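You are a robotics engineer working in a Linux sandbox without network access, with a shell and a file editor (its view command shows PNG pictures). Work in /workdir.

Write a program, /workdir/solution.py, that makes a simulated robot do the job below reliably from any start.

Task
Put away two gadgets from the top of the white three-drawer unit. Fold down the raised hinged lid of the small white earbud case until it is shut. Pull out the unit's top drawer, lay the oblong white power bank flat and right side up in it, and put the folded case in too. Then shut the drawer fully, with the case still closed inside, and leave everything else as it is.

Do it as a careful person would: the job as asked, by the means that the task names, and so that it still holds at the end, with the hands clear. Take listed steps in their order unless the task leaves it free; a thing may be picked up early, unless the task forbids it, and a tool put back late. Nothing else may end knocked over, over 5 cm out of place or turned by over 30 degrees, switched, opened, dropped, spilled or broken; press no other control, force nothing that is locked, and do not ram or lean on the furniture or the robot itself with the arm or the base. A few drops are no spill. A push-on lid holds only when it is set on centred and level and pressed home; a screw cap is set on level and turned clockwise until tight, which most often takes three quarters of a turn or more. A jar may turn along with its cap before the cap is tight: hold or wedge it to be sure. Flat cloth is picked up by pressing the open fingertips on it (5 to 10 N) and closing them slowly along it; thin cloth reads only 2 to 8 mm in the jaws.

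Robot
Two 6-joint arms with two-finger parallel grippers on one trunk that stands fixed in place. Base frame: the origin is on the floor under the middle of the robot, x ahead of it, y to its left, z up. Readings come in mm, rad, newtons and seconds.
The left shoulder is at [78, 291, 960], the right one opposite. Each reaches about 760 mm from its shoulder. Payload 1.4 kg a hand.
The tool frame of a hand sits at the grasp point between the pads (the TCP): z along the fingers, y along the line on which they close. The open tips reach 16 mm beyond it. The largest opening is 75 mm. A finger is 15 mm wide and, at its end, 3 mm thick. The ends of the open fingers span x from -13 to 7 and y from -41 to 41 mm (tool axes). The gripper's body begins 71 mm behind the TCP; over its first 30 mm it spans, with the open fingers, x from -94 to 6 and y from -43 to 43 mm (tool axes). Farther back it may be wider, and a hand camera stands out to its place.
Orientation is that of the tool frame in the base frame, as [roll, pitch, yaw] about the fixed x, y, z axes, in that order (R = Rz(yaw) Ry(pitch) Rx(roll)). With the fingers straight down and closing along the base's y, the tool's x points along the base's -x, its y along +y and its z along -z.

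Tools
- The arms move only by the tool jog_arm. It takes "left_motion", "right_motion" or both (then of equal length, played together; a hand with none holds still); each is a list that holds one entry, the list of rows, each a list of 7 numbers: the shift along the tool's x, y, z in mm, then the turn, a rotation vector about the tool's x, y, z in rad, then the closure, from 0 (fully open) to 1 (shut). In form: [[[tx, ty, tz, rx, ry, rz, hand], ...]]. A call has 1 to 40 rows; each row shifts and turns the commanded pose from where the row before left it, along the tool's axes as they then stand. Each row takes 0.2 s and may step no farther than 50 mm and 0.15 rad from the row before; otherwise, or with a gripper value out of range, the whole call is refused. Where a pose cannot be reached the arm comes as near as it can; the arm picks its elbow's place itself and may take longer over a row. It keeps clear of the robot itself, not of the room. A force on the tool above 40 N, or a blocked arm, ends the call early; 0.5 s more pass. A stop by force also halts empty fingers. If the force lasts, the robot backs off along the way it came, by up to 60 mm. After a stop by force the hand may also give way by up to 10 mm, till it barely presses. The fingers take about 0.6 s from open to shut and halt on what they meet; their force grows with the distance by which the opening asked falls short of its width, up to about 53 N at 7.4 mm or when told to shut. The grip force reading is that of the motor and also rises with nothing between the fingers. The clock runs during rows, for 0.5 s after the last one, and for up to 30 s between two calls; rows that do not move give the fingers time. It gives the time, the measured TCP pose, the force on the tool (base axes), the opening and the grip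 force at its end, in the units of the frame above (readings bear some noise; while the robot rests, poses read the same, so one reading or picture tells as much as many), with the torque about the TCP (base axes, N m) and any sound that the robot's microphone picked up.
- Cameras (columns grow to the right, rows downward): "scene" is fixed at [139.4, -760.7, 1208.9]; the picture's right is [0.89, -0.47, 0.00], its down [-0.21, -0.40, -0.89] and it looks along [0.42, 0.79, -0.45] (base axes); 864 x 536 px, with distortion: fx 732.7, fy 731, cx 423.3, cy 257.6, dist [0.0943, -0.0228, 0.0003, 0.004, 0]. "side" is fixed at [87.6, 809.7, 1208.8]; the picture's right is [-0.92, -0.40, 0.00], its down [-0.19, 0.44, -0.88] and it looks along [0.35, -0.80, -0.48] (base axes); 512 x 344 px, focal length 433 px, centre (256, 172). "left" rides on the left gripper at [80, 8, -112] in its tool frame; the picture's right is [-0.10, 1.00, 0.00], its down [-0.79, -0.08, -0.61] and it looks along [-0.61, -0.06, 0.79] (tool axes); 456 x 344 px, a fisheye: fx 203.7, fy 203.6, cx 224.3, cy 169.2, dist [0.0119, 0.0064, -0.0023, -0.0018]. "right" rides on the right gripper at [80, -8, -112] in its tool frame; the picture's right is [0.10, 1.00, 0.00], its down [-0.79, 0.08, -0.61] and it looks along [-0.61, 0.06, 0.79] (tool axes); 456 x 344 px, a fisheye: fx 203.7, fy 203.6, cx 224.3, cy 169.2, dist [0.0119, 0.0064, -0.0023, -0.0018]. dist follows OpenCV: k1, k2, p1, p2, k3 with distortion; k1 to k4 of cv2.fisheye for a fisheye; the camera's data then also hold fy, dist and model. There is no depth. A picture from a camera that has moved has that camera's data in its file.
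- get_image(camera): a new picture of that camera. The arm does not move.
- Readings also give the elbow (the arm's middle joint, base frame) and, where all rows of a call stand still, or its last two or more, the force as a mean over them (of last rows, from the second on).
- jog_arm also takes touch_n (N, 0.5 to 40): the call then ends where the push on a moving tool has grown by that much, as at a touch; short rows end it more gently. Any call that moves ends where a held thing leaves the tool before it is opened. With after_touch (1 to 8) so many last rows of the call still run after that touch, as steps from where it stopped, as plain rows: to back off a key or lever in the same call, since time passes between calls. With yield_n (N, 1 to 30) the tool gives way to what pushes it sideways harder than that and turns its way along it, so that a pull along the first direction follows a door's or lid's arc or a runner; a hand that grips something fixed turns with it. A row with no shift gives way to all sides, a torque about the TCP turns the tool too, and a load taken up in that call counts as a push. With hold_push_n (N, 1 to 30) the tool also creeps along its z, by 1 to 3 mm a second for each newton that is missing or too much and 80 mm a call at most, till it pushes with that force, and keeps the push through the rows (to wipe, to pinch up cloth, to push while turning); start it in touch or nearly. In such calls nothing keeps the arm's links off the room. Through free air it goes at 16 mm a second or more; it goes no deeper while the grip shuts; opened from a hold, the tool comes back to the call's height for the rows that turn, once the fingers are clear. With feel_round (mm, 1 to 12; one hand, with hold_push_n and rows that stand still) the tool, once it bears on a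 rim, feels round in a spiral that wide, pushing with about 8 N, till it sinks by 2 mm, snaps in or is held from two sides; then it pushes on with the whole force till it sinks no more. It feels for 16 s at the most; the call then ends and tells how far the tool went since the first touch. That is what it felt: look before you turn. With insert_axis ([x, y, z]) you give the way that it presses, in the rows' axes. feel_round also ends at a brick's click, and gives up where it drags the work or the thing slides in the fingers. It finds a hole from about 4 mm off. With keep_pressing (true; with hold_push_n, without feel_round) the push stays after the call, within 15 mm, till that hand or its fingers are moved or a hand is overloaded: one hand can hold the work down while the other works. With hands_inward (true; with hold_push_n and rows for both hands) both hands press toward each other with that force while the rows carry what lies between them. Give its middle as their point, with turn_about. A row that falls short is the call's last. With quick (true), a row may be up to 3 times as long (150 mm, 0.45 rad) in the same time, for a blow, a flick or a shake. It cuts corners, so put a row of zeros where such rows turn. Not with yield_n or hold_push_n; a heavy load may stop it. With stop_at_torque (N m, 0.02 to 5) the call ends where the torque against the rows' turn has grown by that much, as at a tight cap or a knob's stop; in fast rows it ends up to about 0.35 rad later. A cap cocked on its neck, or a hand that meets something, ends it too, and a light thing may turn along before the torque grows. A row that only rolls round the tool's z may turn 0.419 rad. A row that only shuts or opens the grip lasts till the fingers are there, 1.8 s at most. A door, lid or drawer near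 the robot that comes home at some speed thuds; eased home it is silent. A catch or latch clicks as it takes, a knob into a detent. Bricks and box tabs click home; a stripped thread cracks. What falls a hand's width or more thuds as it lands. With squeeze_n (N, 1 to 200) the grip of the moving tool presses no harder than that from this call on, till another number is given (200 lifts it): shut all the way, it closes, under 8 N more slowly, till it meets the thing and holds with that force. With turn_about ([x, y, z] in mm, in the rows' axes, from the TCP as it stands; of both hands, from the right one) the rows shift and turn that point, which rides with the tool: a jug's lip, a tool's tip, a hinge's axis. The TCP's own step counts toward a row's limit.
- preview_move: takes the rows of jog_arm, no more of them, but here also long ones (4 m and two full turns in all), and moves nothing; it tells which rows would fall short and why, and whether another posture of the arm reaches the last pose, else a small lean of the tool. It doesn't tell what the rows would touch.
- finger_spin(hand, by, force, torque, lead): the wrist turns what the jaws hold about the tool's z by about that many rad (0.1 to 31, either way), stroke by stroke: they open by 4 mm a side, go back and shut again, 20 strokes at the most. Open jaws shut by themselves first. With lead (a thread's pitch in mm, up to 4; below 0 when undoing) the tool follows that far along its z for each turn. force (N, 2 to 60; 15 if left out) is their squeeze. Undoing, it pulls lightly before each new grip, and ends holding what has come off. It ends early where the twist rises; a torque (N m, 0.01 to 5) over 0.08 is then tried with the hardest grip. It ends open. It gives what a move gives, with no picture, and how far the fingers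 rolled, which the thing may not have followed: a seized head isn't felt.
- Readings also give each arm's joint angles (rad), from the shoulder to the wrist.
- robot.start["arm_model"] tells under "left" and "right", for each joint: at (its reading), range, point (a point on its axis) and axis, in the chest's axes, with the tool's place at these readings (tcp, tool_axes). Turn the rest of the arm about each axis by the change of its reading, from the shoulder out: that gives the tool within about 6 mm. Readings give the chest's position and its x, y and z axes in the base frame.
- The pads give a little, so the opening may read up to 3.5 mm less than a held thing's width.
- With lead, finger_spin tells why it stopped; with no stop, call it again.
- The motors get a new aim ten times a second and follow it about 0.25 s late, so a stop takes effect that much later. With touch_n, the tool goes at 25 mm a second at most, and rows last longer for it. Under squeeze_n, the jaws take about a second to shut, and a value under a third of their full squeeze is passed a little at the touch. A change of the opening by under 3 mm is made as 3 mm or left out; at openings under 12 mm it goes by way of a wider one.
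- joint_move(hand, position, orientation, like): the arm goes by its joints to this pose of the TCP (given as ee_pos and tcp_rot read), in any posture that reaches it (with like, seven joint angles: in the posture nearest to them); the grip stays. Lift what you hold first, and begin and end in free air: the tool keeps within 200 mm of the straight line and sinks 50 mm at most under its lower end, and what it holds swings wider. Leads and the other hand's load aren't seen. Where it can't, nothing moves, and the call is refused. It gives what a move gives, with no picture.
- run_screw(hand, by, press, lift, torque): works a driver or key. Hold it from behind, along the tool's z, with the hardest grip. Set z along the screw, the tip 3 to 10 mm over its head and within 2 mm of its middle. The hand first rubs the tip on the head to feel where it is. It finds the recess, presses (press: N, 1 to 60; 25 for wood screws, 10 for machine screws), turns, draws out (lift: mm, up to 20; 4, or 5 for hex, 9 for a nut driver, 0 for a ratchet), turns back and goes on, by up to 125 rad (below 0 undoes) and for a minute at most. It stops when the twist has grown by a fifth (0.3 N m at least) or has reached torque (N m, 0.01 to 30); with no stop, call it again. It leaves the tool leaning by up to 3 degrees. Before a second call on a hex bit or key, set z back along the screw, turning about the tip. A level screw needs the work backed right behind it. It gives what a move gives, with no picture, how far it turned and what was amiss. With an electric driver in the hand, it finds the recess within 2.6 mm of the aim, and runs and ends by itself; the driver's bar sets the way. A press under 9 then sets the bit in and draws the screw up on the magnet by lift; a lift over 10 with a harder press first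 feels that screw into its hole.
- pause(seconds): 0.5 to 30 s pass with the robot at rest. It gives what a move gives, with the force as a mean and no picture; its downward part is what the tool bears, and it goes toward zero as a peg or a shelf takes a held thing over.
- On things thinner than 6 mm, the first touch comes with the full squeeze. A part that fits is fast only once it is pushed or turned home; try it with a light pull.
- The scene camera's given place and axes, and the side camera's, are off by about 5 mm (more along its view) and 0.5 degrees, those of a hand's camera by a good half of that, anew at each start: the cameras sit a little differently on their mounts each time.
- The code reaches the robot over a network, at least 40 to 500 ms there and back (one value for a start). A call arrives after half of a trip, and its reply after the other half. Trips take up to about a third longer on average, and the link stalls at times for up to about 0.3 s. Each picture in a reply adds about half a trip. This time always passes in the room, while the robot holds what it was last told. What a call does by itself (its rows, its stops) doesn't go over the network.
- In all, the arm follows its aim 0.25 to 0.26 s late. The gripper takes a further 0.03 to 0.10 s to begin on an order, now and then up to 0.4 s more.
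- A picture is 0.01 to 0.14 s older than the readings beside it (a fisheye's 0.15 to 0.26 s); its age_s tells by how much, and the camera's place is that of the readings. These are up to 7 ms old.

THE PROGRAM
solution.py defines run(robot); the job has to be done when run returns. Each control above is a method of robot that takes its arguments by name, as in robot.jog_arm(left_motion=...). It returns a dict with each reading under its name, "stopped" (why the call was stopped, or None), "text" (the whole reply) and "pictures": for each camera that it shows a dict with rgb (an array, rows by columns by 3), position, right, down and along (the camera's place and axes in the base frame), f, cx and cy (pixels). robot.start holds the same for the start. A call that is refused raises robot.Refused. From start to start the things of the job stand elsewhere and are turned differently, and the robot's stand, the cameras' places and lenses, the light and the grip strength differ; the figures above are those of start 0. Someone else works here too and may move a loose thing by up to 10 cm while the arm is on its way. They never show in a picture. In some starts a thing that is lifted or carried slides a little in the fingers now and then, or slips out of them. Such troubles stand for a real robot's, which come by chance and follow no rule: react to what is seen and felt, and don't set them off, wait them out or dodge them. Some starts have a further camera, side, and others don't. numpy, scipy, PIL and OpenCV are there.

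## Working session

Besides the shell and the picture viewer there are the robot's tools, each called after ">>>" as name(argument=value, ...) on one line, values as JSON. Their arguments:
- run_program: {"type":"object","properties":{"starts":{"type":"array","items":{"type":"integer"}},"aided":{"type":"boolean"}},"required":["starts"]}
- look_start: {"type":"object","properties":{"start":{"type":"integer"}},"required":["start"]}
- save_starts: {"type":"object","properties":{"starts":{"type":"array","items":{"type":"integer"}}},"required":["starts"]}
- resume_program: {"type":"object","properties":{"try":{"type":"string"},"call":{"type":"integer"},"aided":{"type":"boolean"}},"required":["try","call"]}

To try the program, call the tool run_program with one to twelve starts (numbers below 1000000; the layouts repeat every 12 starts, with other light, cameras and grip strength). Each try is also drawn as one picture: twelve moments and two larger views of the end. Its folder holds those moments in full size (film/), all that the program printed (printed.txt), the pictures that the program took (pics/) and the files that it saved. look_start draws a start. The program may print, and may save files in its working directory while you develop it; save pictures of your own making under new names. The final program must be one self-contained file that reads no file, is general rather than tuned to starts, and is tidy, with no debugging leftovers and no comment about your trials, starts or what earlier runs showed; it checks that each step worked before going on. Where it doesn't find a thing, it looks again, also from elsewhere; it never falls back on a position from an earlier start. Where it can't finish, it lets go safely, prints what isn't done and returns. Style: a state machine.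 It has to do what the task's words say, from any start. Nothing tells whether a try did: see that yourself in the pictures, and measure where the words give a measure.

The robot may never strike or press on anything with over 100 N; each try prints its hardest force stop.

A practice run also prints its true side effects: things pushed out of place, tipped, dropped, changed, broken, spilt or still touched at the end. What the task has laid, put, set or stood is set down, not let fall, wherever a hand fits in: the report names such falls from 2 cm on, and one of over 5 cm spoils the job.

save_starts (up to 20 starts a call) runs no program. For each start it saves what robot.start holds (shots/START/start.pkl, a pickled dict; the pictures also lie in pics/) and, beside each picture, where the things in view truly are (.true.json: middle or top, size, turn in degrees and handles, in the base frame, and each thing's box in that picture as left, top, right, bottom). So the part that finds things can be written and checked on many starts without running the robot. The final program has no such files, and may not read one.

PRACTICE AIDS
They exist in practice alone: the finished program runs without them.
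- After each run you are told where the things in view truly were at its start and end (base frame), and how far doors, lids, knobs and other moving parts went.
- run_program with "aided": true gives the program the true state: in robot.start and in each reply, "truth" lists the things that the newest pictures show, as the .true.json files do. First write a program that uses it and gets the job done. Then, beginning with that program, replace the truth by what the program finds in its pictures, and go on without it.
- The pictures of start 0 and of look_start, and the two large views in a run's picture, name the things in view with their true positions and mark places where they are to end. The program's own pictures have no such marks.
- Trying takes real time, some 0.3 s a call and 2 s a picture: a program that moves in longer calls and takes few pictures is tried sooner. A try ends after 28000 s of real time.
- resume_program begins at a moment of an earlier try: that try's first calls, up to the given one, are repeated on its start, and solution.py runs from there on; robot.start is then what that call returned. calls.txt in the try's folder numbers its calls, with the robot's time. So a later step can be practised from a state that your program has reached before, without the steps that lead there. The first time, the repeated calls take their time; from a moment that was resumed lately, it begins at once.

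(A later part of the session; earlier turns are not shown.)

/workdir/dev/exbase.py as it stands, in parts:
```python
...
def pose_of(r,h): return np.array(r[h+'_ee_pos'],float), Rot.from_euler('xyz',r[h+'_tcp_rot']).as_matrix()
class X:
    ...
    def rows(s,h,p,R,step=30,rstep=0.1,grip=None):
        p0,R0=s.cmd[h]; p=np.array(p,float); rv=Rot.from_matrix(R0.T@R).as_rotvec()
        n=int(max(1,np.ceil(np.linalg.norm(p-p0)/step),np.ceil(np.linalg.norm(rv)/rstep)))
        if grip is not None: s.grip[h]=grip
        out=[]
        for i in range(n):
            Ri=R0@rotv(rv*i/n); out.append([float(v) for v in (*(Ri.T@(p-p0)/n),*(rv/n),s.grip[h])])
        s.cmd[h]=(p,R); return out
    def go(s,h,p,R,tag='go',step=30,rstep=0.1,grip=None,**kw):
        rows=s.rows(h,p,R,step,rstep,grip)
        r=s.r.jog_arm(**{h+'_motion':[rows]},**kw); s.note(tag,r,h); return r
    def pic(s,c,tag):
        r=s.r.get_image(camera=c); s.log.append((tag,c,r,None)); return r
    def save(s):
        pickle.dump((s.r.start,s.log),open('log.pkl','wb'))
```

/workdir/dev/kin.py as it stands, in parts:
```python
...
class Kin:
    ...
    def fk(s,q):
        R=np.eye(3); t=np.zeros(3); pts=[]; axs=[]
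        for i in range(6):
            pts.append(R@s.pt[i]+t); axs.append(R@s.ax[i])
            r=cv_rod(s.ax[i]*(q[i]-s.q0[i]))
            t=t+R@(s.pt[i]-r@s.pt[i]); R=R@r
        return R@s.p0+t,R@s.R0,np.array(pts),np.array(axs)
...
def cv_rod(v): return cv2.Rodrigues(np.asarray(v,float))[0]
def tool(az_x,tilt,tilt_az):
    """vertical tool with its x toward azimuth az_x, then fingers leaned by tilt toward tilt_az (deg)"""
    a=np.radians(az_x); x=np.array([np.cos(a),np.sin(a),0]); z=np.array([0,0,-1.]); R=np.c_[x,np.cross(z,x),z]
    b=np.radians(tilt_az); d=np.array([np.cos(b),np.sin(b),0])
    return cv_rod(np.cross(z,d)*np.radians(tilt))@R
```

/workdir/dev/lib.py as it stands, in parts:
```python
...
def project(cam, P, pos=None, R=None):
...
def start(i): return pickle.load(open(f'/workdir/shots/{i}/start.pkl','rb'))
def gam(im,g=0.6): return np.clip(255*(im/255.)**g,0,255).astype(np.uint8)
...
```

View /workdir/view/a.png

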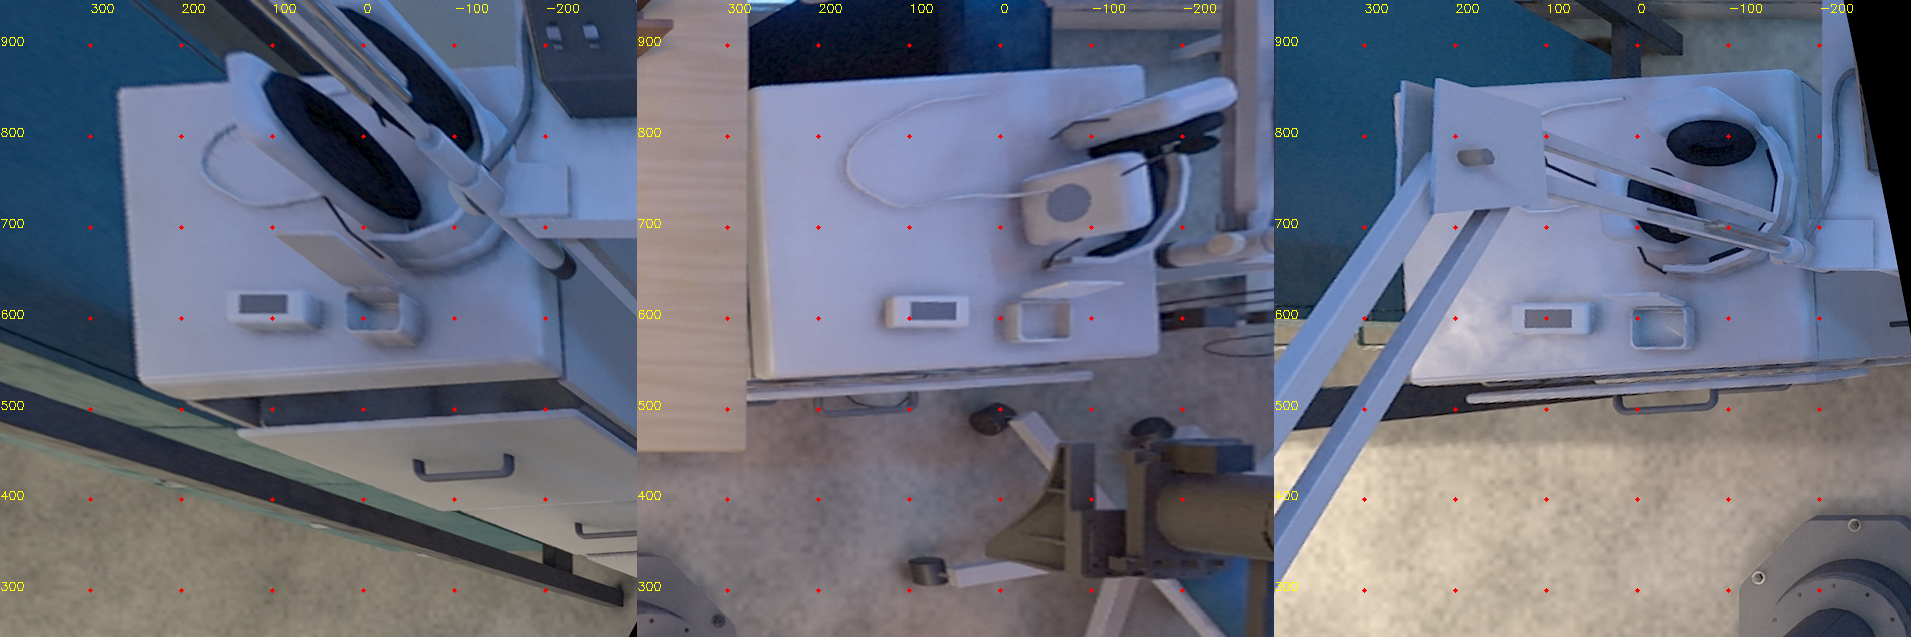

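```bash
cd /workdir/dev; cat > edges.py <<'EOF'
import numpy as np, cv2
from scipy.spatial.transform import Rotation as Rot
from lib import project
E3=np.eye(3)
def unit(v): return v/(np.linalg.norm(v,axis=-1,keepdims=True)+1e-12)
def seg(a,b,n,r=0,out=(0,0,0),seen=(0,0,0),hid=(0,0,0),sign=1,w=1,tag=0):
    a,b=np.array(a,float),np.array(b,float); s=(np.arange(n)+.5)/n
    return np.array([[*(a+(b-a)*k),*unit(b-a),r,*out,*seen,*hid,sign,w,tag] for k in s])
def box(lo,hi,r,n,tag=0,skip=(),w=1):
    lo,hi=np.array(lo,float),np.array(hi,float); out=[]
    for k in range(3):
        i,j=(k+1)%3,(k+2)%3
        if n[k]==0: continue
        for si in(-1,1):
            for sj in(-1,1):
                a=lo+r; b=hi-r; a=a.copy(); b=b.copy()
                a[i]=b[i]=(hi[i]-r if si>0 else lo[i]+r); a[j]=b[j]=(hi[j]-r if sj>0 else lo[j]+r)
                n1,n2=si*E3[i],sj*E3[j]
                if any((n1==s).all() or (n2==s).all() for s in np.array(skip).reshape(-1,3)): continue
                out+=[seg(a,b,n[k],r,n1+n2,n1,n2,tag=tag,w=w),seg(a,b,n[k],r,n1+n2,n2,n1,tag=tag,w=w)]
    return np.vstack(out)
def rod(a,b,r,n,tag=0,w=1): return np.vstack([seg(a,b,n,r,sign=-1,tag=tag,w=w),seg(b,a,n,r,sign=-1,tag=tag,w=w)])
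def place(M,R,t):
    M=M.copy(); M[:,:3]=M[:,:3]@R.T+t
    for k in(3,7,10,13): M[:,k:k+3]=M[:,k:k+3]@R.T
    return M
def sil(M,eye):
    p,t=M[:,:3],M[:,3:6]; v=eye-p; d=unit(v)
    n=unit(np.cross(t,v)); n*=np.where((n*M[:,7:10]).sum(1)<0,-1,1)[:,None]
    vis=((d*M[:,10:13]).sum(1)>=0)&((d*M[:,13:16]).sum(1)<=0)&(np.abs((d*t).sum(1))<0.97)
    return p+n*M[:,6:7],n,vis
def blocked(P,eye,boxes):
    out=np.zeros(len(P),bool)
    for R,t,lo,hi in boxes:
        p=(P-t)@R; d=(eye-t)@R-p; d=np.where(np.abs(d)<1e-9,1e-9,d)
        a,b=(np.array(lo)-p)/d,(np.array(hi)-p)/d
        out|=np.minimum(np.maximum(a,b).min(1),1)>np.maximum(np.minimum(a,b).max(1),0)
    return out
def Rz(a): c,s=np.cos(a),np.sin(a); return np.array([[c,-s,0],[s,c,0],[0,0,1]])
def Ry(a): c,s=np.cos(a),np.sin(a); return np.array([[c,0,s],[0,1,0],[-s,0,c]])
P0=dict(ux=541,uy=35,uyaw=3.5,D=320,W=220,zs=678,rs=6,cx=2,cw=218,fx=-15,ft=16,fw=205,fz1=648,fz0=468,hx=-38,hz=585,hw=60,hr=5,pitch=208,zt=700,
        bl=42.5,bw=17.5,br=4,dl=25,dw=10,dx=0,dy=0,cr=3,cin=3,lw=30,ll=46,lt=3)
def unit_model(p,d):
    X,Y,Z=E3; m=[box((0,-p['W'],p['zs']),(p['D'],p['W'],p['zt']),p['rs'],(24,32,0),tag=1)]
    m.append(box((p['cx'],-p['cw'],60),(p['D'],p['cw'],p['zs']-5),1,(0,0,16),tag=2,skip=[X],w=.5))
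    x=p['fx']-d
    m.append(box((x,-p['fw'],p['fz0']),(x+p['ft'],p['fw'],p['fz1']),2,(0,28,10),tag=3,skip=[-Z]))
    for k in range(3):
        o=d if k==0 else 0; z=p['hz']-k*p['pitch']; hx=p['hx']-o
        m.append(rod((hx,-p['hw']+8,z),(hx,p['hw']-8,z),p['hr'],10,tag=4+k))
        for s in(-1,1): m.append(rod((hx+6,s*p['hw'],z),(p['fx']-o-3,s*p['hw'],z),p['hr'],3,tag=4+k))
    B=[((3,-p['W']+3,p['zs']+3),(p['D']-3,p['W']-3,p['zt']-3)),((p['cx']+2,-p['cw']+2,0),(p['D']-2,p['cw']-2,p['zs']-2)),((x+2,-p['fw']+2,p['fz0']+2),(x+p['ft']-2,p['fw']-2,p['fz1']-2))]
    return np.vstack(m),B
def bank_model(p):
    X,Y,Z=E3; m=[box((-p['bw'],-p['bl'],0),(p['bw'],p['bl'],14),p['br'],(5,12,0),tag=10,skip=[-Z])]
    c=np.array([p['dx'],p['dy'],14])
    for s in(-1,1):
        m.append(seg(c+[s*p['dw'],-p['dl']+2,0],c+[s*p['dw'],p['dl']-2,0],10,0,-s*X,Z,tag=11))
        m.append(seg(c+[-p['dw']+2,s*p['dl'],0],c+[p['dw']-2,s*p['dl'],0],5,0,-s*Y,Z,tag=11))
    return np.vstack(m)
class View:
    def __init__(s,cam,sigma=0.8):
        s.cam=cam; g=np.log(cam['rgb'].astype(np.float32).mean(2)+8); s.g=cv2.GaussianBlur(g,(0,0),sigma)
        s.pos=np.array(cam['position'],float); s.R=Rot.from_matrix(np.array([cam['right'],cam['down'],cam['along']],float).T).as_matrix()
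        s.mask=np.ones(g.shape,np.uint8)
        if cam.get('model')=='fisheye':
            yy,xx=np.indices(g.shape); s.mask[np.hypot(xx-cam['cx'],yy-cam['cy'])>215]=0
        s.d=np.zeros(6)
    def pose(s,d=None):
        d=s.d if d is None else d
        return s.pos+d[:3],cv2.Rodrigues(d[3:])[0]@s.R
    def uv(s,P,d=None): return project(s.cam,P,*s.pose(d))
    def samp(s,img,uv):
        u=uv.astype(np.float32); return cv2.remap(img,u[...,0],u[...,1],cv2.INTER_LINEAR,borderMode=cv2.BORDER_CONSTANT)
    def measure(s,M,B,reach):
        eye=s.pose()[0]; P,n,vis=sil(M,eye); vis&=~blocked(P,eye,B)&((P-eye)@s.pose()[1][:,2]>20)
        uv=s.uv(P); t=unit(s.uv(P+M[:,3:6])-uv); nn=np.c_[-t[:,1],t[:,0]]
        nn*=np.sign(((s.uv(P+n)-uv)*nn).sum(1))[:,None]
        vis&=s.samp(s.mask,uv[None])[0]>0
        k=np.arange(-reach-1,reach+1.1,.5)
        prof=sum(s.samp(s.g,uv[:,None]+nn[:,None]*k[None,:,None]+t[:,None]*o) for o in(-1.5,0,1.5))/3
        gr=-(prof[:,2:]-prof[:,:-2])*M[:,16:17]; k=k[1:-1]
        j=np.argmax((gr*np.exp(-.5*(k/reach*1.3)**2))[:,1:-1],1)+1; i=np.arange(len(j))
        a,b,c=gr[i,j-1],gr[i,j],gr[i,j+1]
        ok=vis&(b>=a)&(b>=c)&(b>0.015); off=k[j]+.25*(a-c)/np.minimum(a-2*b+c,-1e-6)
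        return ok,uv+nn*off[:,None],nn,np.minimum(b/0.06,1),vis,uv
EOF
cat > ba.py <<'EOF'
from lib import *; from edges import *
import os
np.set_printoptions(precision=2,suppress=True,linewidth=170)
def world(p,sh,d=12):
    R=Rz(np.radians(p['uyaw'])); t=np.array([p['ux'],p['uy'],0])+sh
    M,B=unit_model(p,d)
    M=np.vstack([place(M,R,t),place(bank_model(p),E3,np.array([600,80,700])+sh)])
    return M,[(R,t,lo,hi) for lo,hi in B]
def grip_mask(v,r,h):
    p=np.array(r[h+'_ee_pos']); R=Rot.from_euler('xyz',r[h+'_tcp_rot']).as_matrix(); o=r[h+'_opening']/2
    for s in(-1,1):
        F=np.array([[7,o,17],[-13,o,17],[7,o+4,17],[8,o+23,-50],[8,o,-71],[-94,o,-71],[-94,o+23,-65],[8,o+23,-71]])*[1,s,1]
        q=np.vstack([a+(b-a)*k for a in F for b in F for k in(0,.33)])
        cv2.fillConvexPoly(v.mask,cv2.convexHull(v.uv(q@R.T+p,np.zeros(6)).astype(np.int32)),0)
    v.mask[235:,90:370]=0
    v.mask=cv2.erode(v.mask,np.ones((9,9),np.uint8))
def coarse(v,M,B,rng=7,step=.7):
    ok,_,nn,_,vis,uv=v.measure(M,B,3); P=sil(M,v.pos)[0][vis]; nn=nn[vis]*M[vis,16:17]
    g=cv2.GaussianBlur(v.g,(0,0),1.5); gx=cv2.Sobel(g,-1,1,0)/8*v.mask; gy=cv2.Sobel(g,-1,0,1)/8*v.mask
    m=np.hypot(gx,gy)+0.02; gx/=m; gy/=m
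    a=np.radians(np.arange(-rng,rng+.01,step)); best=[]
    for roll in a[::2]:
        W=np.array([[i,j,roll] for i in a for j in a])@v.R.T
        Rs=Rot.from_rotvec(W).as_matrix()
        Q=np.einsum('nj,kji->kni',P-v.pos,Rs)+v.pos
        uv=v.uv(Q.reshape(-1,3),np.zeros(6)).reshape(len(W),-1,2)
        sc=-(v.samp(gx,uv)*nn[:,0]+v.samp(gy,uv)*nn[:,1]); sc=(np.maximum(sc,0)**2).mean(1)
        best.append((sc.max(),W[sc.argmax()]))
    s,w=max(best,key=lambda b:b[0]); v.d=np.r_[0,0,0,w]; return s
def draw(v,M,B,k=2):
    im=cv2.resize(gam(v.cam['rgb'][...,::-1].copy()),None,fx=k,fy=k,interpolation=cv2.INTER_CUBIC)
    ok,q,nn,w,vis,uv=v.measure(M,B,2)
    for a,o in zip(uv[vis],ok[vis]): cv2.circle(im,tuple(np.round((a+.5)*k-.5).astype(int)),1,(0,255,0) if o else (0,0,255),-1)
    return im
if __name__=='__main__':
    p=dict(P0); V=[]
    for i in range(24):
        s=start(i); sh=np.array({1:[0,50,0],5:[-50,0,0]}.get(i%12,[0,0,0]))
        for c in('scene','side'): v=View(s['pictures'][c]); v.sh=sh; v.sig=np.r_[[5]*3,[.007]*3]; v.name=(i,c); V.append(v)
    st,log=pickle.load(open('../runs/003_start0/log.pkl','rb'))
    for tag,h,r,c in log:
        if c is not None: last=r
        elif h=='left':
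            v=View(r['pictures']['left']); v.sh=np.zeros(3); v.sig=np.r_[[15]*3,[.07]*3]; v.name=tag; v.r=last; grip_mask(v,last,'left'); V.append(v)
    for v in V:
        M,B=world(p,v.sh); coarse(v,M,B,*((7,.7) if v.sig[0]>6 else (1.2,.12)))
    keys=[k for k in p if k not in('cr','cin','lw','ll','lt','bl','bw','zt')]
    for it,reach in enumerate([6,5,4,4,3,3,3,2,2,2,2,2]):
        n=len(keys); H=np.eye(n)/25.; g=np.zeros(n); keep=[]
        Ms={}
        for v in V:
            key=tuple(v.sh)
            if key not in Ms: Ms[key]=(world(p,v.sh),[world({**p,k:p[k]+.05},v.sh)[0] for k in keys])
            (M,B),Md=Ms[key]; ok,q,nn,w,vis,uv=v.measure(M,B,reach); eye=v.pose()[0]
            f=lambda M_,d: ((v.uv(sil(M_[ok],v.pose(d)[0])[0],d)-q[ok])*nn[ok]).sum(1)
            r=f(M,v.d); W=w[ok]*M[ok,17]/(1+(r/(.3*reach))**2)/0.5
            Jp=np.array([(f(m,v.d)-r)/.05 for m in Md]).T
            Jc=np.array([(f(M,v.d+e*v.sig*1e-2)-r)/1e-2 for e in np.eye(6)]).T
            A=Jc.T@(W[:,None]*Jc)+np.eye(6); b=Jc.T@(W*r)+v.d/v.sig; C=Jc.T@(W[:,None]*Jp); Ai=np.linalg.inv(A)
            H+=Jp.T@(W[:,None]*Jp)-C.T@Ai@C; g+=Jp.T@(W*r)-C.T@Ai@b; keep.append((Ai,b,C)); v.frac=(np.abs(r)<1).sum()/vis.sum()
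        dp=-np.linalg.solve(H,g)
        for k,e in zip(keys,dp): p[k]+=e
        for v,(Ai,b,C) in zip(V,keep): v.d=v.d-Ai@(b+C@dp)*v.sig
    print({k:round(float(x),1) for k,x in p.items()}); pickle.dump(p,open('p.pkl','wb'))
    print(np.array([v.frac for v in V]))
    for v in V[48:]:
        pos,R=v.pose(); t=np.array(v.r['left_ee_pos']); dR=cv2.Rodrigues(v.d[3:])[0]; Rt=Rot.from_euler('xyz',v.r['left_tcp_rot']).as_matrix()
        e=pos+dR@(t-v.pos)-t
        print(v.name,'rot base',np.degrees(v.d[3:]),'tool',np.degrees(v.d[3:])@Rt,'tcp err',e,'tool',e@Rt,v.r['left_joint angles'])
    ims=[draw(v,*world(p,v.sh))[::-1,::-1][60:660,130:770] for v in V[49:] if v.name in 'bcdegh']
    cv2.imwrite('../view/a.png',np.vstack([np.hstack(ims[:3]),np.hstack(ims[3:6])]))
EOF
time python3 ba.py
```

```text
{'ux': 538.6, 'uy': 35.0, 'uyaw': 3.5, 'D': 324.3, 'W': 209.9, 'zs': 670.7, 'rs': 6.6, 'cx': -5.4, 'cw': 222.7, 'fx': -11.9, 'ft': 10.7, 'fw': 212.7, 'fz1': 647.1, 'fz0': 467.9, 'hx': -35.6, 'hz': 584.0, 'hw': 59.7, 'hr': 4.6, 'pitch': 208.0, 'zt': 700.0, 'bl': 42.5, 'bw': 17.5, 'br': 5.4, 'dl': 24.9, 'dw': 9.7, 'dx': -0.5, 'dy': -0.1, 'cr': 3.0, 'cin': 3.0, 'lw': 30.0, 'll': 46.0, 'lt': 3.0}
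[0.69 0.72 0.6  0.67 0.74 0.84 0.72 0.48 0.6  0.73 0.52 0.69 0.73 0.7  0.79 0.67 0.64 0.63 0.51 0.78 0.72 0.73 0.55 0.69 0.72 0.73 0.76 0.67 0.73 0.75 0.69 0.74 0.76
 0.65 0.72 0.62 0.76 0.71 0.73 0.76 0.6  0.71 0.74 0.79 0.64 0.59 0.81 0.67 0.71 0.75 0.52 0.68 0.63 0.77 0.57 0.72 0.71]
a rot base [-3.2  -2.88  1.22] tool [ 2.42 -3.38 -1.65] tcp err [-4.58 -2.5   5.75] tool [ 3.05 -3.24 -6.36] [0.473, 0.478, 0.0, 1.604, 0.894, 1.62, 0.3]
b rot base [-3.42 -2.67  0.98] tool [ 2.43 -3.22 -1.88] tcp err [-5.75 -0.39  7.28] tool [ 2.85 -1.4  -8.73] [0.473, 0.798, 0.0, 1.29, 0.726, 1.665, 0.288]
c rot base [-1.84 -2.21 -0.01] tool [ 1.19 -2.5  -0.8 ] tcp err [-1.53 -0.61  4.05] tool [-1.15 -0.87 -4.13] [0.511, 0.908, 0.0, 1.25, 0.407, 1.761, 0.284]
d rot base [-2.9  -2.95  0.36] tool [ 1.67 -2.97 -2.38] tcp err [-0.22  8.18  0.02] tool [ 0.18  8.18 -0.21] [0.66, 1.119, 0.0, 0.948, 0.358, 2.037, 0.475]
e rot base [-0.9  -2.77  0.28] tool [-2.16 -1.58  1.17] tcp err [-3.4   1.44 10.65] tool [ -4.32  -2.78 -10.04] [0.309, 1.168, 0.0, 0.752, 0.846, 1.068, -0.906]
f rot base [-3.29 -2.35  1.08] tool [-0.57 -3.89 -1.44] tcp err [-1.54 -1.59  4.38] tool [-1.2  -1.65 -4.46] [0.569, 0.866, 0.0, 1.41, 0.702, 1.604, -0.483]
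g rot base [-2.97 -2.22  1.32] tool [-2.35 -2.99 -1.03] tcp err [ 0.54 -0.82  6.27] tool [-2.4   1.03 -5.78] [0.616, 1.004, 0.0, 1.508, 0.4, 1.429, -0.88]
h rot base [-3.3  -2.46  0.9 ] tool [ 3.05 -2.52 -1.44] tcp err [-6.68 -4.2   5.97] tool [ 5.45 -4.36 -7.01] [0.609, 1.011, 0.0, 1.459, 0.515, 1.662, 0.59]
h2 rot base [-3.24 -2.48  1.1 ] tool [ 2.99 -2.5  -1.64] tcp err [-6.11 -4.63  5.82] tool [ 4.95 -4.71 -6.78] [0.606, 1.011, 0.0, 1.456, 0.518, 1.665, 0.597]
real	0m21.332s
user	0m27.888s
sys	0m0.512s
```

View /workdir/view/a.png

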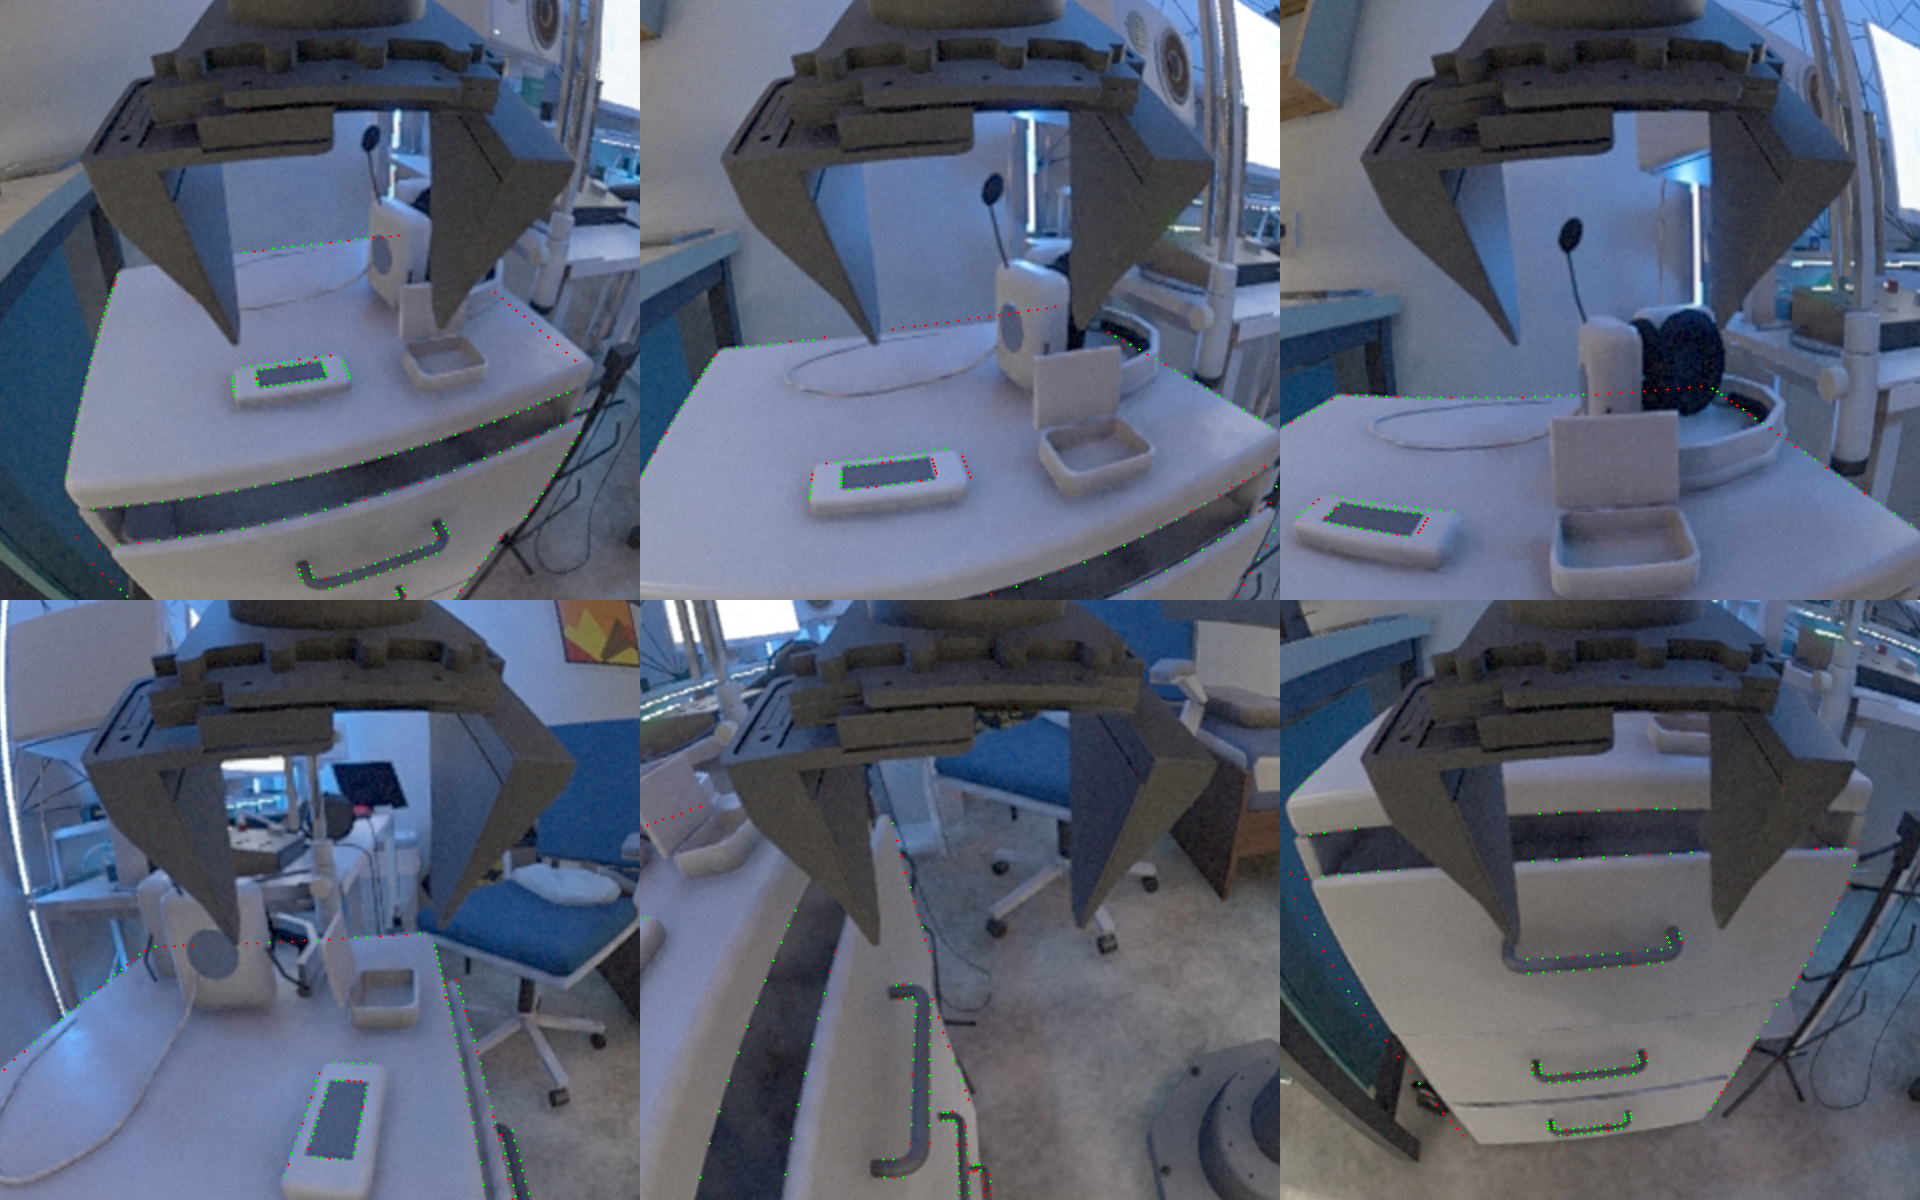

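```bash
cd /workdir/dev; python3 - <<'EOF'
import re
s=open('edges.py').read()
s=s.replace("P0=dict(ux=541,uy=35,uyaw=3.5,D=320,W=220,zs=678,rs=6,cx=2,cw=218,fx=-15,ft=16,fw=205,fz1=648,fz0=468,hx=-38,hz=585,hw=60,hr=5,","P0=dict(ux=539,uy=35,uyaw=3.5,D=320,W=213,W2=221,zs=672,rs=6,cx=2,cw=210,cw2=220,fx=-12,ft=10,fw=200,fw2=210,fz1=647,fz0=468,hx=-36,hz=585,hw=60,hr=5,")
s=s.replace("(0,-p['W'],","(0,-p['W2'],").replace("(p['cx'],-p['cw'],","(p['cx'],-p['cw2'],").replace("(x,-p['fw'],","(x,-p['fw2'],")
s=s.replace("(3,-p['W']+3","(3,-p['W2']+3").replace("-p['cw']+2","-p['cw2']+2").replace("-p['fw']+2","-p['fw2']+2")
open('edges.py','w').write(s)
EOF
python3 ba.py | cut -c1-700
```

```text
{'ux': 538.7, 'uy': 35.7, 'uyaw': 3.5, 'D': 324.7, 'W': 209.2, 'W2': 229.3, 'zs': 670.6, 'rs': 7.1, 'cx': -5.8, 'cw': 206.4, 'cw2': 224.7, 'fx': -11.9, 'ft': 10.8, 'fw': 192.5, 'fw2': 213.2, 'fz1': 647.4, 'fz0': 468.2, 'hx': -35.6, 'hz': 584.6, 'hw': 59.7, 'hr': 4.6, 'pitch': 208.1, 'zt': 700.0, 'bl': 42.5, 'bw': 17.5, 'br': 4.8, 'dl': 24.9, 'dw': 9.8, 'dx': -0.2, 'dy': -0.4, 'cr': 3.0, 'cin': 3.0, 'lw': 30.0, 'll': 46.0, 'lt': 3.0}
[0.82 0.82 0.66 0.69 0.81 0.89 0.78 0.57 0.59 0.77 0.6  0.79 0.79 0.75 0.87 0.73 0.74 0.75 0.61 0.8  0.81 0.77 0.63 0.75 0.75 0.85 0.77 0.76 0.8  0.75 0.8  0.81 0.82
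 0.64 0.73 0.72 0.88 0.78 0.79 0.77 0.66 0.81 0.76 0.81 0.78 0.61 0.82 0.67 0.76 0.82 0.78 0.75 0.66 0.83 0.62 0.78 0.76]
a rot base [-3.18 -2.87  1.09] tool [ 2.42 -3.37 -1.52] tcp err [-3.79 -2.4   5.45] tool [ 2.35 -3.02 -5.93] [0.473, 0.478, 0.0, 1.604, 0.894, 1.62, 0.3]
b rot base [-3.37 -2.64  0.97] tool [ 2.38 -3.18 -1.86] tcp err [-5.08 -0.66  6.97] tool [ 2.3  -1.55 -8.19] [0.473, 0.798, 0.0, 1.29, 0.726, 1.665, 0.288]
c rot base [-3.29 -2.53  0.14] tool [ 2.24 -3.06 -1.7 ] tcp err [-6.44  1.06  8.73] tool [  0.41  -0.07 -10.89] [0.511, 0.908, 0.0, 1.25, 0.407, 1.761, 0.284]
d rot base [-3.3  -2.2  -0.23] tool [ 2.38 -2.22 -2.28] tcp err [-9.03  1.06  7.59] tool [  0.45   1.01 -11.79] [0.66, 1.119, 0.0, 0.948, 0.358, 2.037, 0.475]
e rot base [-2.37 -2.52  0.53] tool [-1.81 -2.93  0.59] tcp err [-2.38  3.16  9.8 ] tool [ -2.68  -1.35 -10.13] [0.309, 1.168, 0.0, 0.752, 0.846, 1.068, -0.906]
f rot base [-3.2  -2.33  1.11] tool [-0.6  -3.8  -1.46] tcp err [-1.28 -1.81  4.49] tool [-1.53 -1.53 -4.52] [0.569, 0.866, 0.0, 1.41, 0.702, 1.604, -0.483]
g rot base [-2.93 -2.23  1.32] tool [-2.36 -2.95 -1.03] tcp err [ 0.53 -0.25  6.78] tool [-1.98  1.11 -6.41] [0.616, 1.004, 0.0, 1.508, 0.4, 1.429, -0.88]
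h rot base [-3.27 -2.35  0.82] tool [ 3.04 -2.4  -1.36] tcp err [-5.44 -4.1   5.68] tool [ 4.28 -4.24 -6.5 ] [0.609, 1.011, 0.0, 1.459, 0.515, 1.662, 0.59]
h2 rot base [-3.3  -2.33  0.89] tool [ 3.09 -2.35 -1.44] tcp err [-4.82 -3.46  5.72] tool [ 3.71 -3.53 -6.46] [0.606, 1.011, 0.0, 1.456, 0.518, 1.665, 0.597]
```

View /workdir/view/a.png

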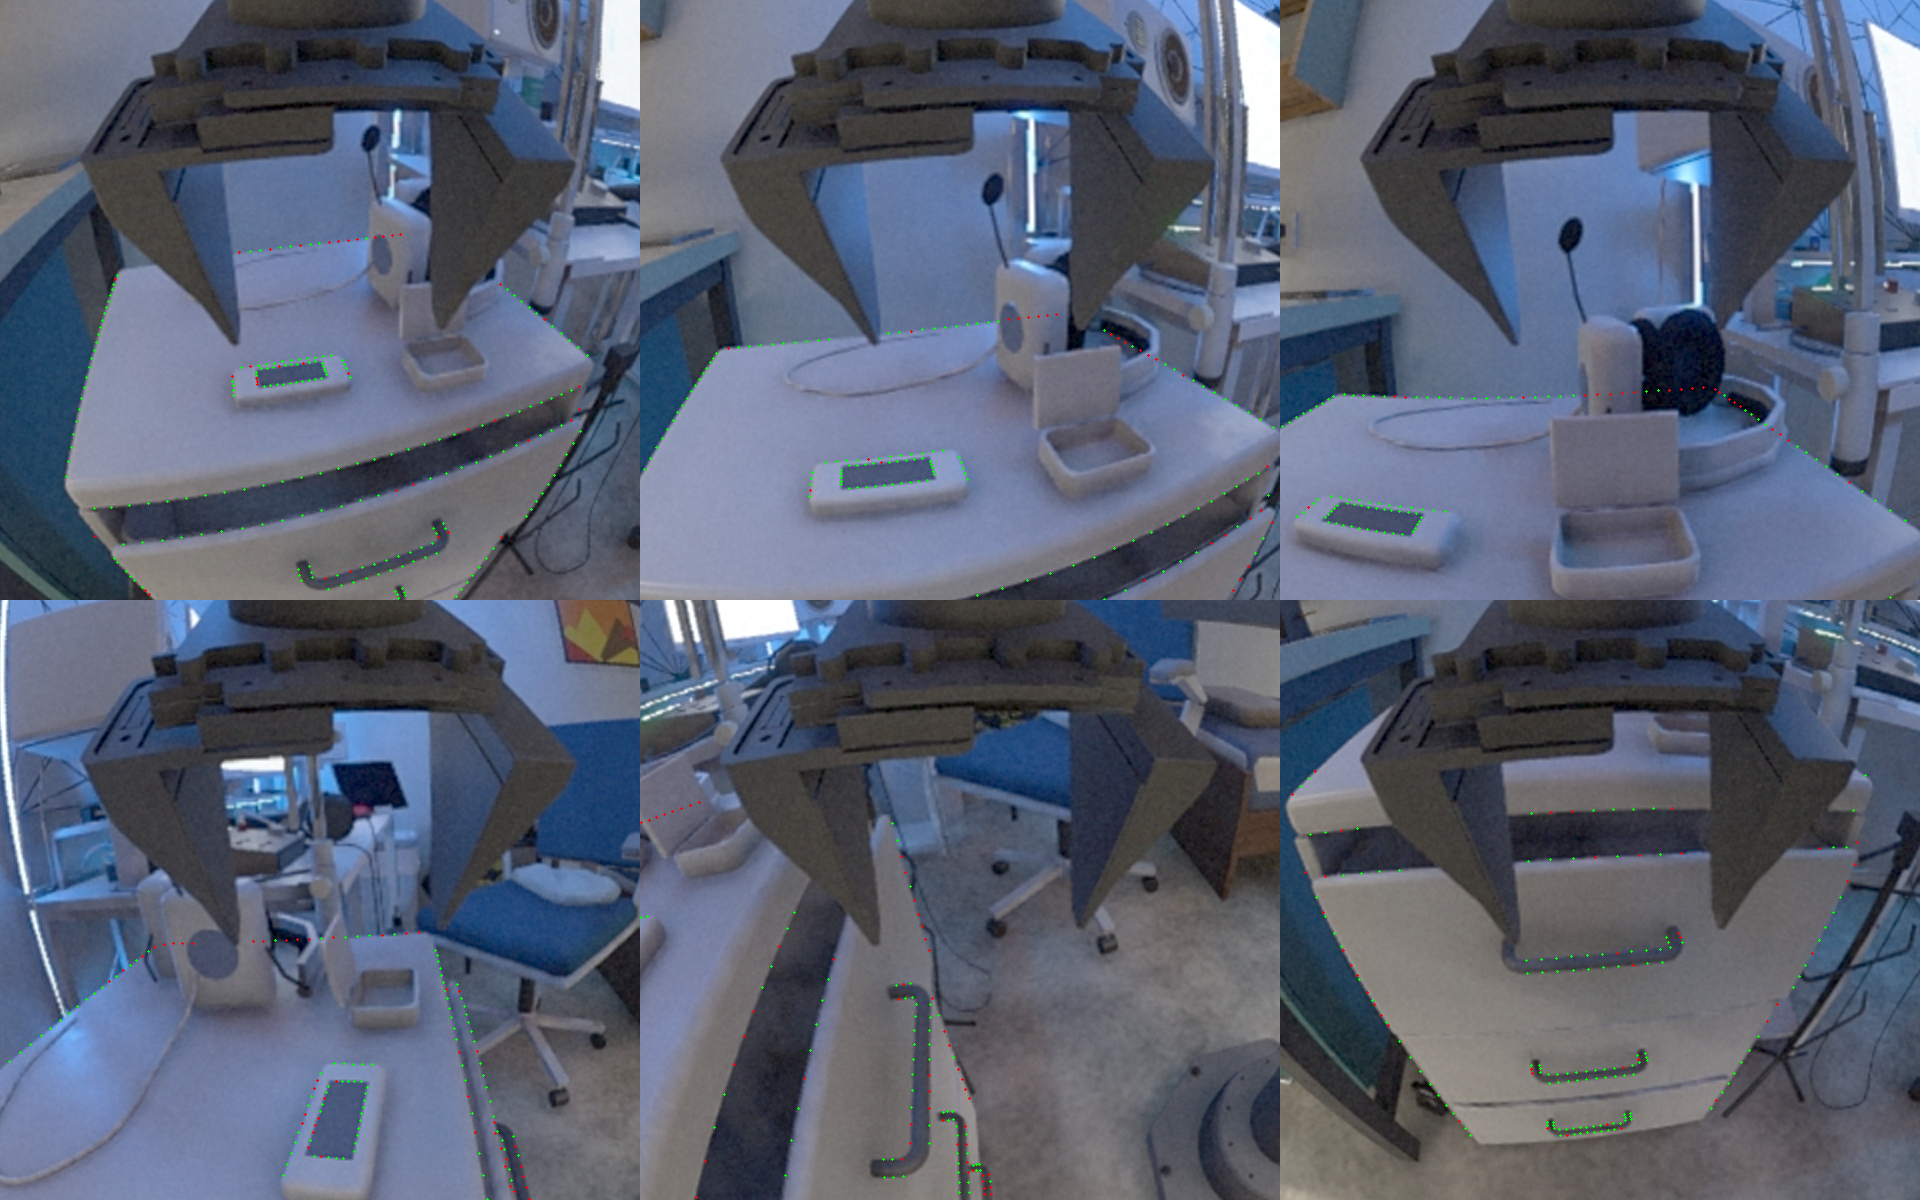

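```bash
cd /workdir/dev; cat >> ba.py <<'EOF'
    pickle.dump([(v.r['left_joint angles'],v.r['left_ee_pos'],v.r['left_tcp_rot'],v.pos,v.R,v.d) for v in V[48:]],open('handerr.pkl','wb'))
EOF
python3 ba.py >/dev/null; cat > t4.py <<'EOF'
from lib import *; from kin import *
np.set_printoptions(precision=2,suppress=True,linewidth=170)
K=Kin(start(0),'left'); D=pickle.load(open('handerr.pkl','rb'))
A=[];b=[]
for q,p,rpy,pos,R,d in D:
    q=np.array(q)[[0,1,3,4,5,6]]; a,Rt,pts,axs=K.fk(q)
    J=np.vstack([np.cross(axs,pos-pts).T,axs.T*300])
    T=np.vstack([Rt,np.zeros((3,3))]); Q=np.vstack([np.zeros((3,3)),Rt*300]); U=np.vstack([np.eye(3),np.zeros((3,3))])
    A.append(np.hstack([J*np.radians(3),T*2.5,Q*np.radians(.25),U*2])); b.append(d*[1,1,1,300,300,300])
    print(Rt.T@(pos-p))
A=np.vstack(A); b=np.concatenate(b)
x=np.linalg.solve(A.T@A+np.eye(A.shape[1]),A.T@b); print('dq deg',x[:6]*3,'mount',x[6:9]*2.5,x[9:12]*.25,'unit',x[12:]*2)
r=(b-A@x).reshape(-1,6); r[:,3:]=np.degrees(r[:,3:]/300); print(r)
EOF
python3 t4.py
```

```text
[  80.58    7.94 -110.6 ]
[  80.81    6.79 -110.23]
[  81.27    8.25 -110.95]
[  81.34    7.84 -110.9 ]
[  79.82    8.4  -111.41]
[  80.51    6.25 -110.16]
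[  80.25    6.84 -110.11]
[  80.73    8.4  -110.3 ]
[  80.81    8.24 -110.67]
dq deg [-0.4  -0.96  1.42 -4.01 -1.2   0.77] mount [ 2.15  2.2  -5.03] [ 0.14 -0.08 -0.05] unit [-11.27   2.35  -1.3 ]
[[ 0.6  -1.06  1.3  -0.22 -0.23  0.1 ]
 [-0.52 -0.06  0.36 -0.32  0.    0.23]
 [-0.01  1.56 -0.28 -0.09  0.04 -0.21]
 [-1.22  3.13 -1.53  0.29  0.12 -0.29]
 [-2.91 -1.06  1.19  0.01 -0.03 -0.02]
 [ 1.08 -0.95 -0.59 -0.03 -0.12  0.12]
 [ 0.67  0.23 -0.02  0.25 -0.34  0.44]
 [-0.56 -0.91 -0.44  0.02 -0.06 -0.18]
 [ 0.07 -0.29 -0.31 -0.02 -0.03 -0.11]]
```

```bash
cd /workdir/dev; python3 - <<'EOF'
import re
lib=open('lib.py').read(); ed=open('edges.py').read().replace('from lib import project\n',''); ba=open('ba.py').read()
ba=ba[ba.index('def grip_mask'):ba.index("if __name__")]
import pickle; p=pickle.load(open('p.pkl','rb'))
open('exvis.py','w').write(lib+ed+ba+'PM='+repr({k:round(float(v),2) for k,v in p.items()})+'\n')
EOF
cat > exbase2.py <<'EOF'
np.set_printoptions(precision=1,suppress=True,linewidth=170)
class Y(X):
    def __init__(s,robot):
        X.__init__(s,robot); s.T={}; s.upd(robot.start); s.corr={h:(np.zeros(3),np.eye(3)) for h in('left','right')}
        hd=s.T['white unit top drawer']; s.UR=Rz(np.radians(3.5))
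        s.Ut=np.array(hd['handles'][0])-s.UR@[-35.6-hd['now'],0,585]
        s.mount={}
        for h in('left','right'):
            s.mount[h]=None
        s.K={h:Kin(robot.start,h) for h in('left','right')} if 'arm_model' in robot.start else None
    def upd(s,r):
        t=r.get('truth',[])
        if isinstance(t,dict): t=t.get('things',[])
        for o in t:
            if 'top' not in o: s.T[o['name']]=o
    def note(s,tag,r,h): s.upd(r); X.note(s,tag,r,h)
    def tell(s,tag,cams=('scene','side')):
        for c in cams: s.upd(s.pic(c,tag))
        print('   TRUTH',tag,{n[-8:]:(o['centre'],o.get('yaw'),o.get('tilt')) if 'yaw' in o else o['now'] for n,o in s.T.items() if n in('earbud case','earbud case lid','white power bank','white unit top drawer')})
    def look(s,h,tag):
        s.note('pause',s.r.pause(seconds=.5),h)
        r=s.pic(h,tag); s.upd(r); v=View(r['pictures'][h]); grip_mask(v,s.last,h)
        M,B=unit_model(PM,s.T['white unit top drawer']['now']); M=place(M,s.UR,s.Ut); B=[(s.UR,s.Ut,lo,hi) for lo,hi in B]
        sc=coarse(v,M,B); sig=np.r_[[8]*3,[.07]*3]
        p,R=pose_of(s.last,h)
        for reach in(8,8,6,5,4,3,3,2,2):
            ok,q,nn,w,vis,uv=v.measure(M,B,reach)
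            f=lambda d:((v.uv(sil(M[ok],v.pose(d)[0])[0],d)-q[ok])*nn[ok]).sum(1)
            e=f(v.d); W=w[ok]*M[ok,17]/(1+(e/(.3*reach))**2)/.5
            J=np.array([(f(v.d+k*sig*1e-2)-e)/1e-2 for k in np.eye(6)]).T
            v.d=v.d-np.linalg.solve(J.T@(W[:,None]*J)+np.eye(6),J.T@(W*e)+v.d/sig)*sig
        dR=cv_rod(v.d[3:]); err=v.pose()[0]+dR@(p-v.pos)-p; s.corr[h]=(err,dR)
        print('   LOOK',tag,'rot',np.degrees(v.d[3:]),'err',err,'frac',round((np.abs(e)<1).sum()/vis.sum(),2))
    def true(s,h):
        p,R=pose_of(s.last,h); e,dR=s.corr[h]; return p+e,dR@R
    def to(s,h,p,R,tag='to',**kw):
        e,dR=s.corr[h]; return s.go(h,np.array(p)-e,dR.T@R,tag,**kw)
    def path(s,h,poses,tag,step=30,grip=None,**kw):
        e,dR=s.corr[h]; rows=[]
        for p,R in poses: rows+=s.rows(h,np.array(p)-e,dR.T@R,step,.1,grip)
        r=s.r.jog_arm(**{h+'_motion':[rows]},**kw); s.note(tag,r,h); return r
    def hold(s,h,grip,n=3,**kw):
        s.grip[h]=grip; r=s.r.jog_arm(**{h+'_motion':[[[0,0,0,0,0,0,grip]]*n]},**kw); s.note('grip',r,h); return r
EOF
cat > ex2.py <<'EOF'
def run(robot):
    x=Y(robot); L,Rr='left','right'
    print(type(robot.start['truth']), str(robot.start['truth'])[:200])
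    x.go(L,[330,260,960],tool(180,0,0),'park')
    h=Rr; R=tool(180,42,0); c=np.array(x.T['earbud case']['centre'])-[0,0,9]
    x.go(h,c+[-120,-20,160],tool(180,25,0),'a')
    x.go(h,c+[10,0,100],R,'b'); x.look(h,'b')
    x.to(h,c+[20,0,85],R,'c',grip=.7); x.look(h,'c')
    H=c+[23,0,18]
    def tcp(a):
        u=np.array([-np.cos(a),0,np.sin(a)]); n=np.array([np.sin(a),0,np.cos(a)])
        if a>np.radians(48): return H+46*u+3*n-R@[7,0,2]
        return H+32*u+3*n-R@[7,0,16]
    x.to(h,tcp(np.radians(100))+[8,0,12],R,'d',step=10); x.look(h,'d'); x.tell('d')
    for A in([100,90,80],[70,60,50],[40,30,20],[10,0]):
        x.path(h,[(tcp(np.radians(a)),R) for a in A],f'lid{A[-1]}',step=5); x.tell(f'lid{A[-1]}',(h,'scene')); print('   tip',x.true(h)[0]+x.true(h)[1]@[7,0,16]-c)
    for k in range(4):
        x.to(h,tcp(0)-[0,0,4*k+4],R,'press',step=2); x.tell('press',(h,)); print('   tip',x.true(h)[0]+x.true(h)[1]@[7,0,16]-c, x.last.get('heard'))
    x.to(h,tcp(0)+[-10,0,50],R,'up',step=10); x.hold(h,0); x.look(h,'up'); x.tell('up')
    x.to(h,c+[-60,0,120],tool(180,25,0),'up2'); x.look(h,'up2')
    x.save()
EOF
cat kin.py exvis.py exbase.py exbase2.py ex2.py > ../solution.py
```

```text
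(no output)
```

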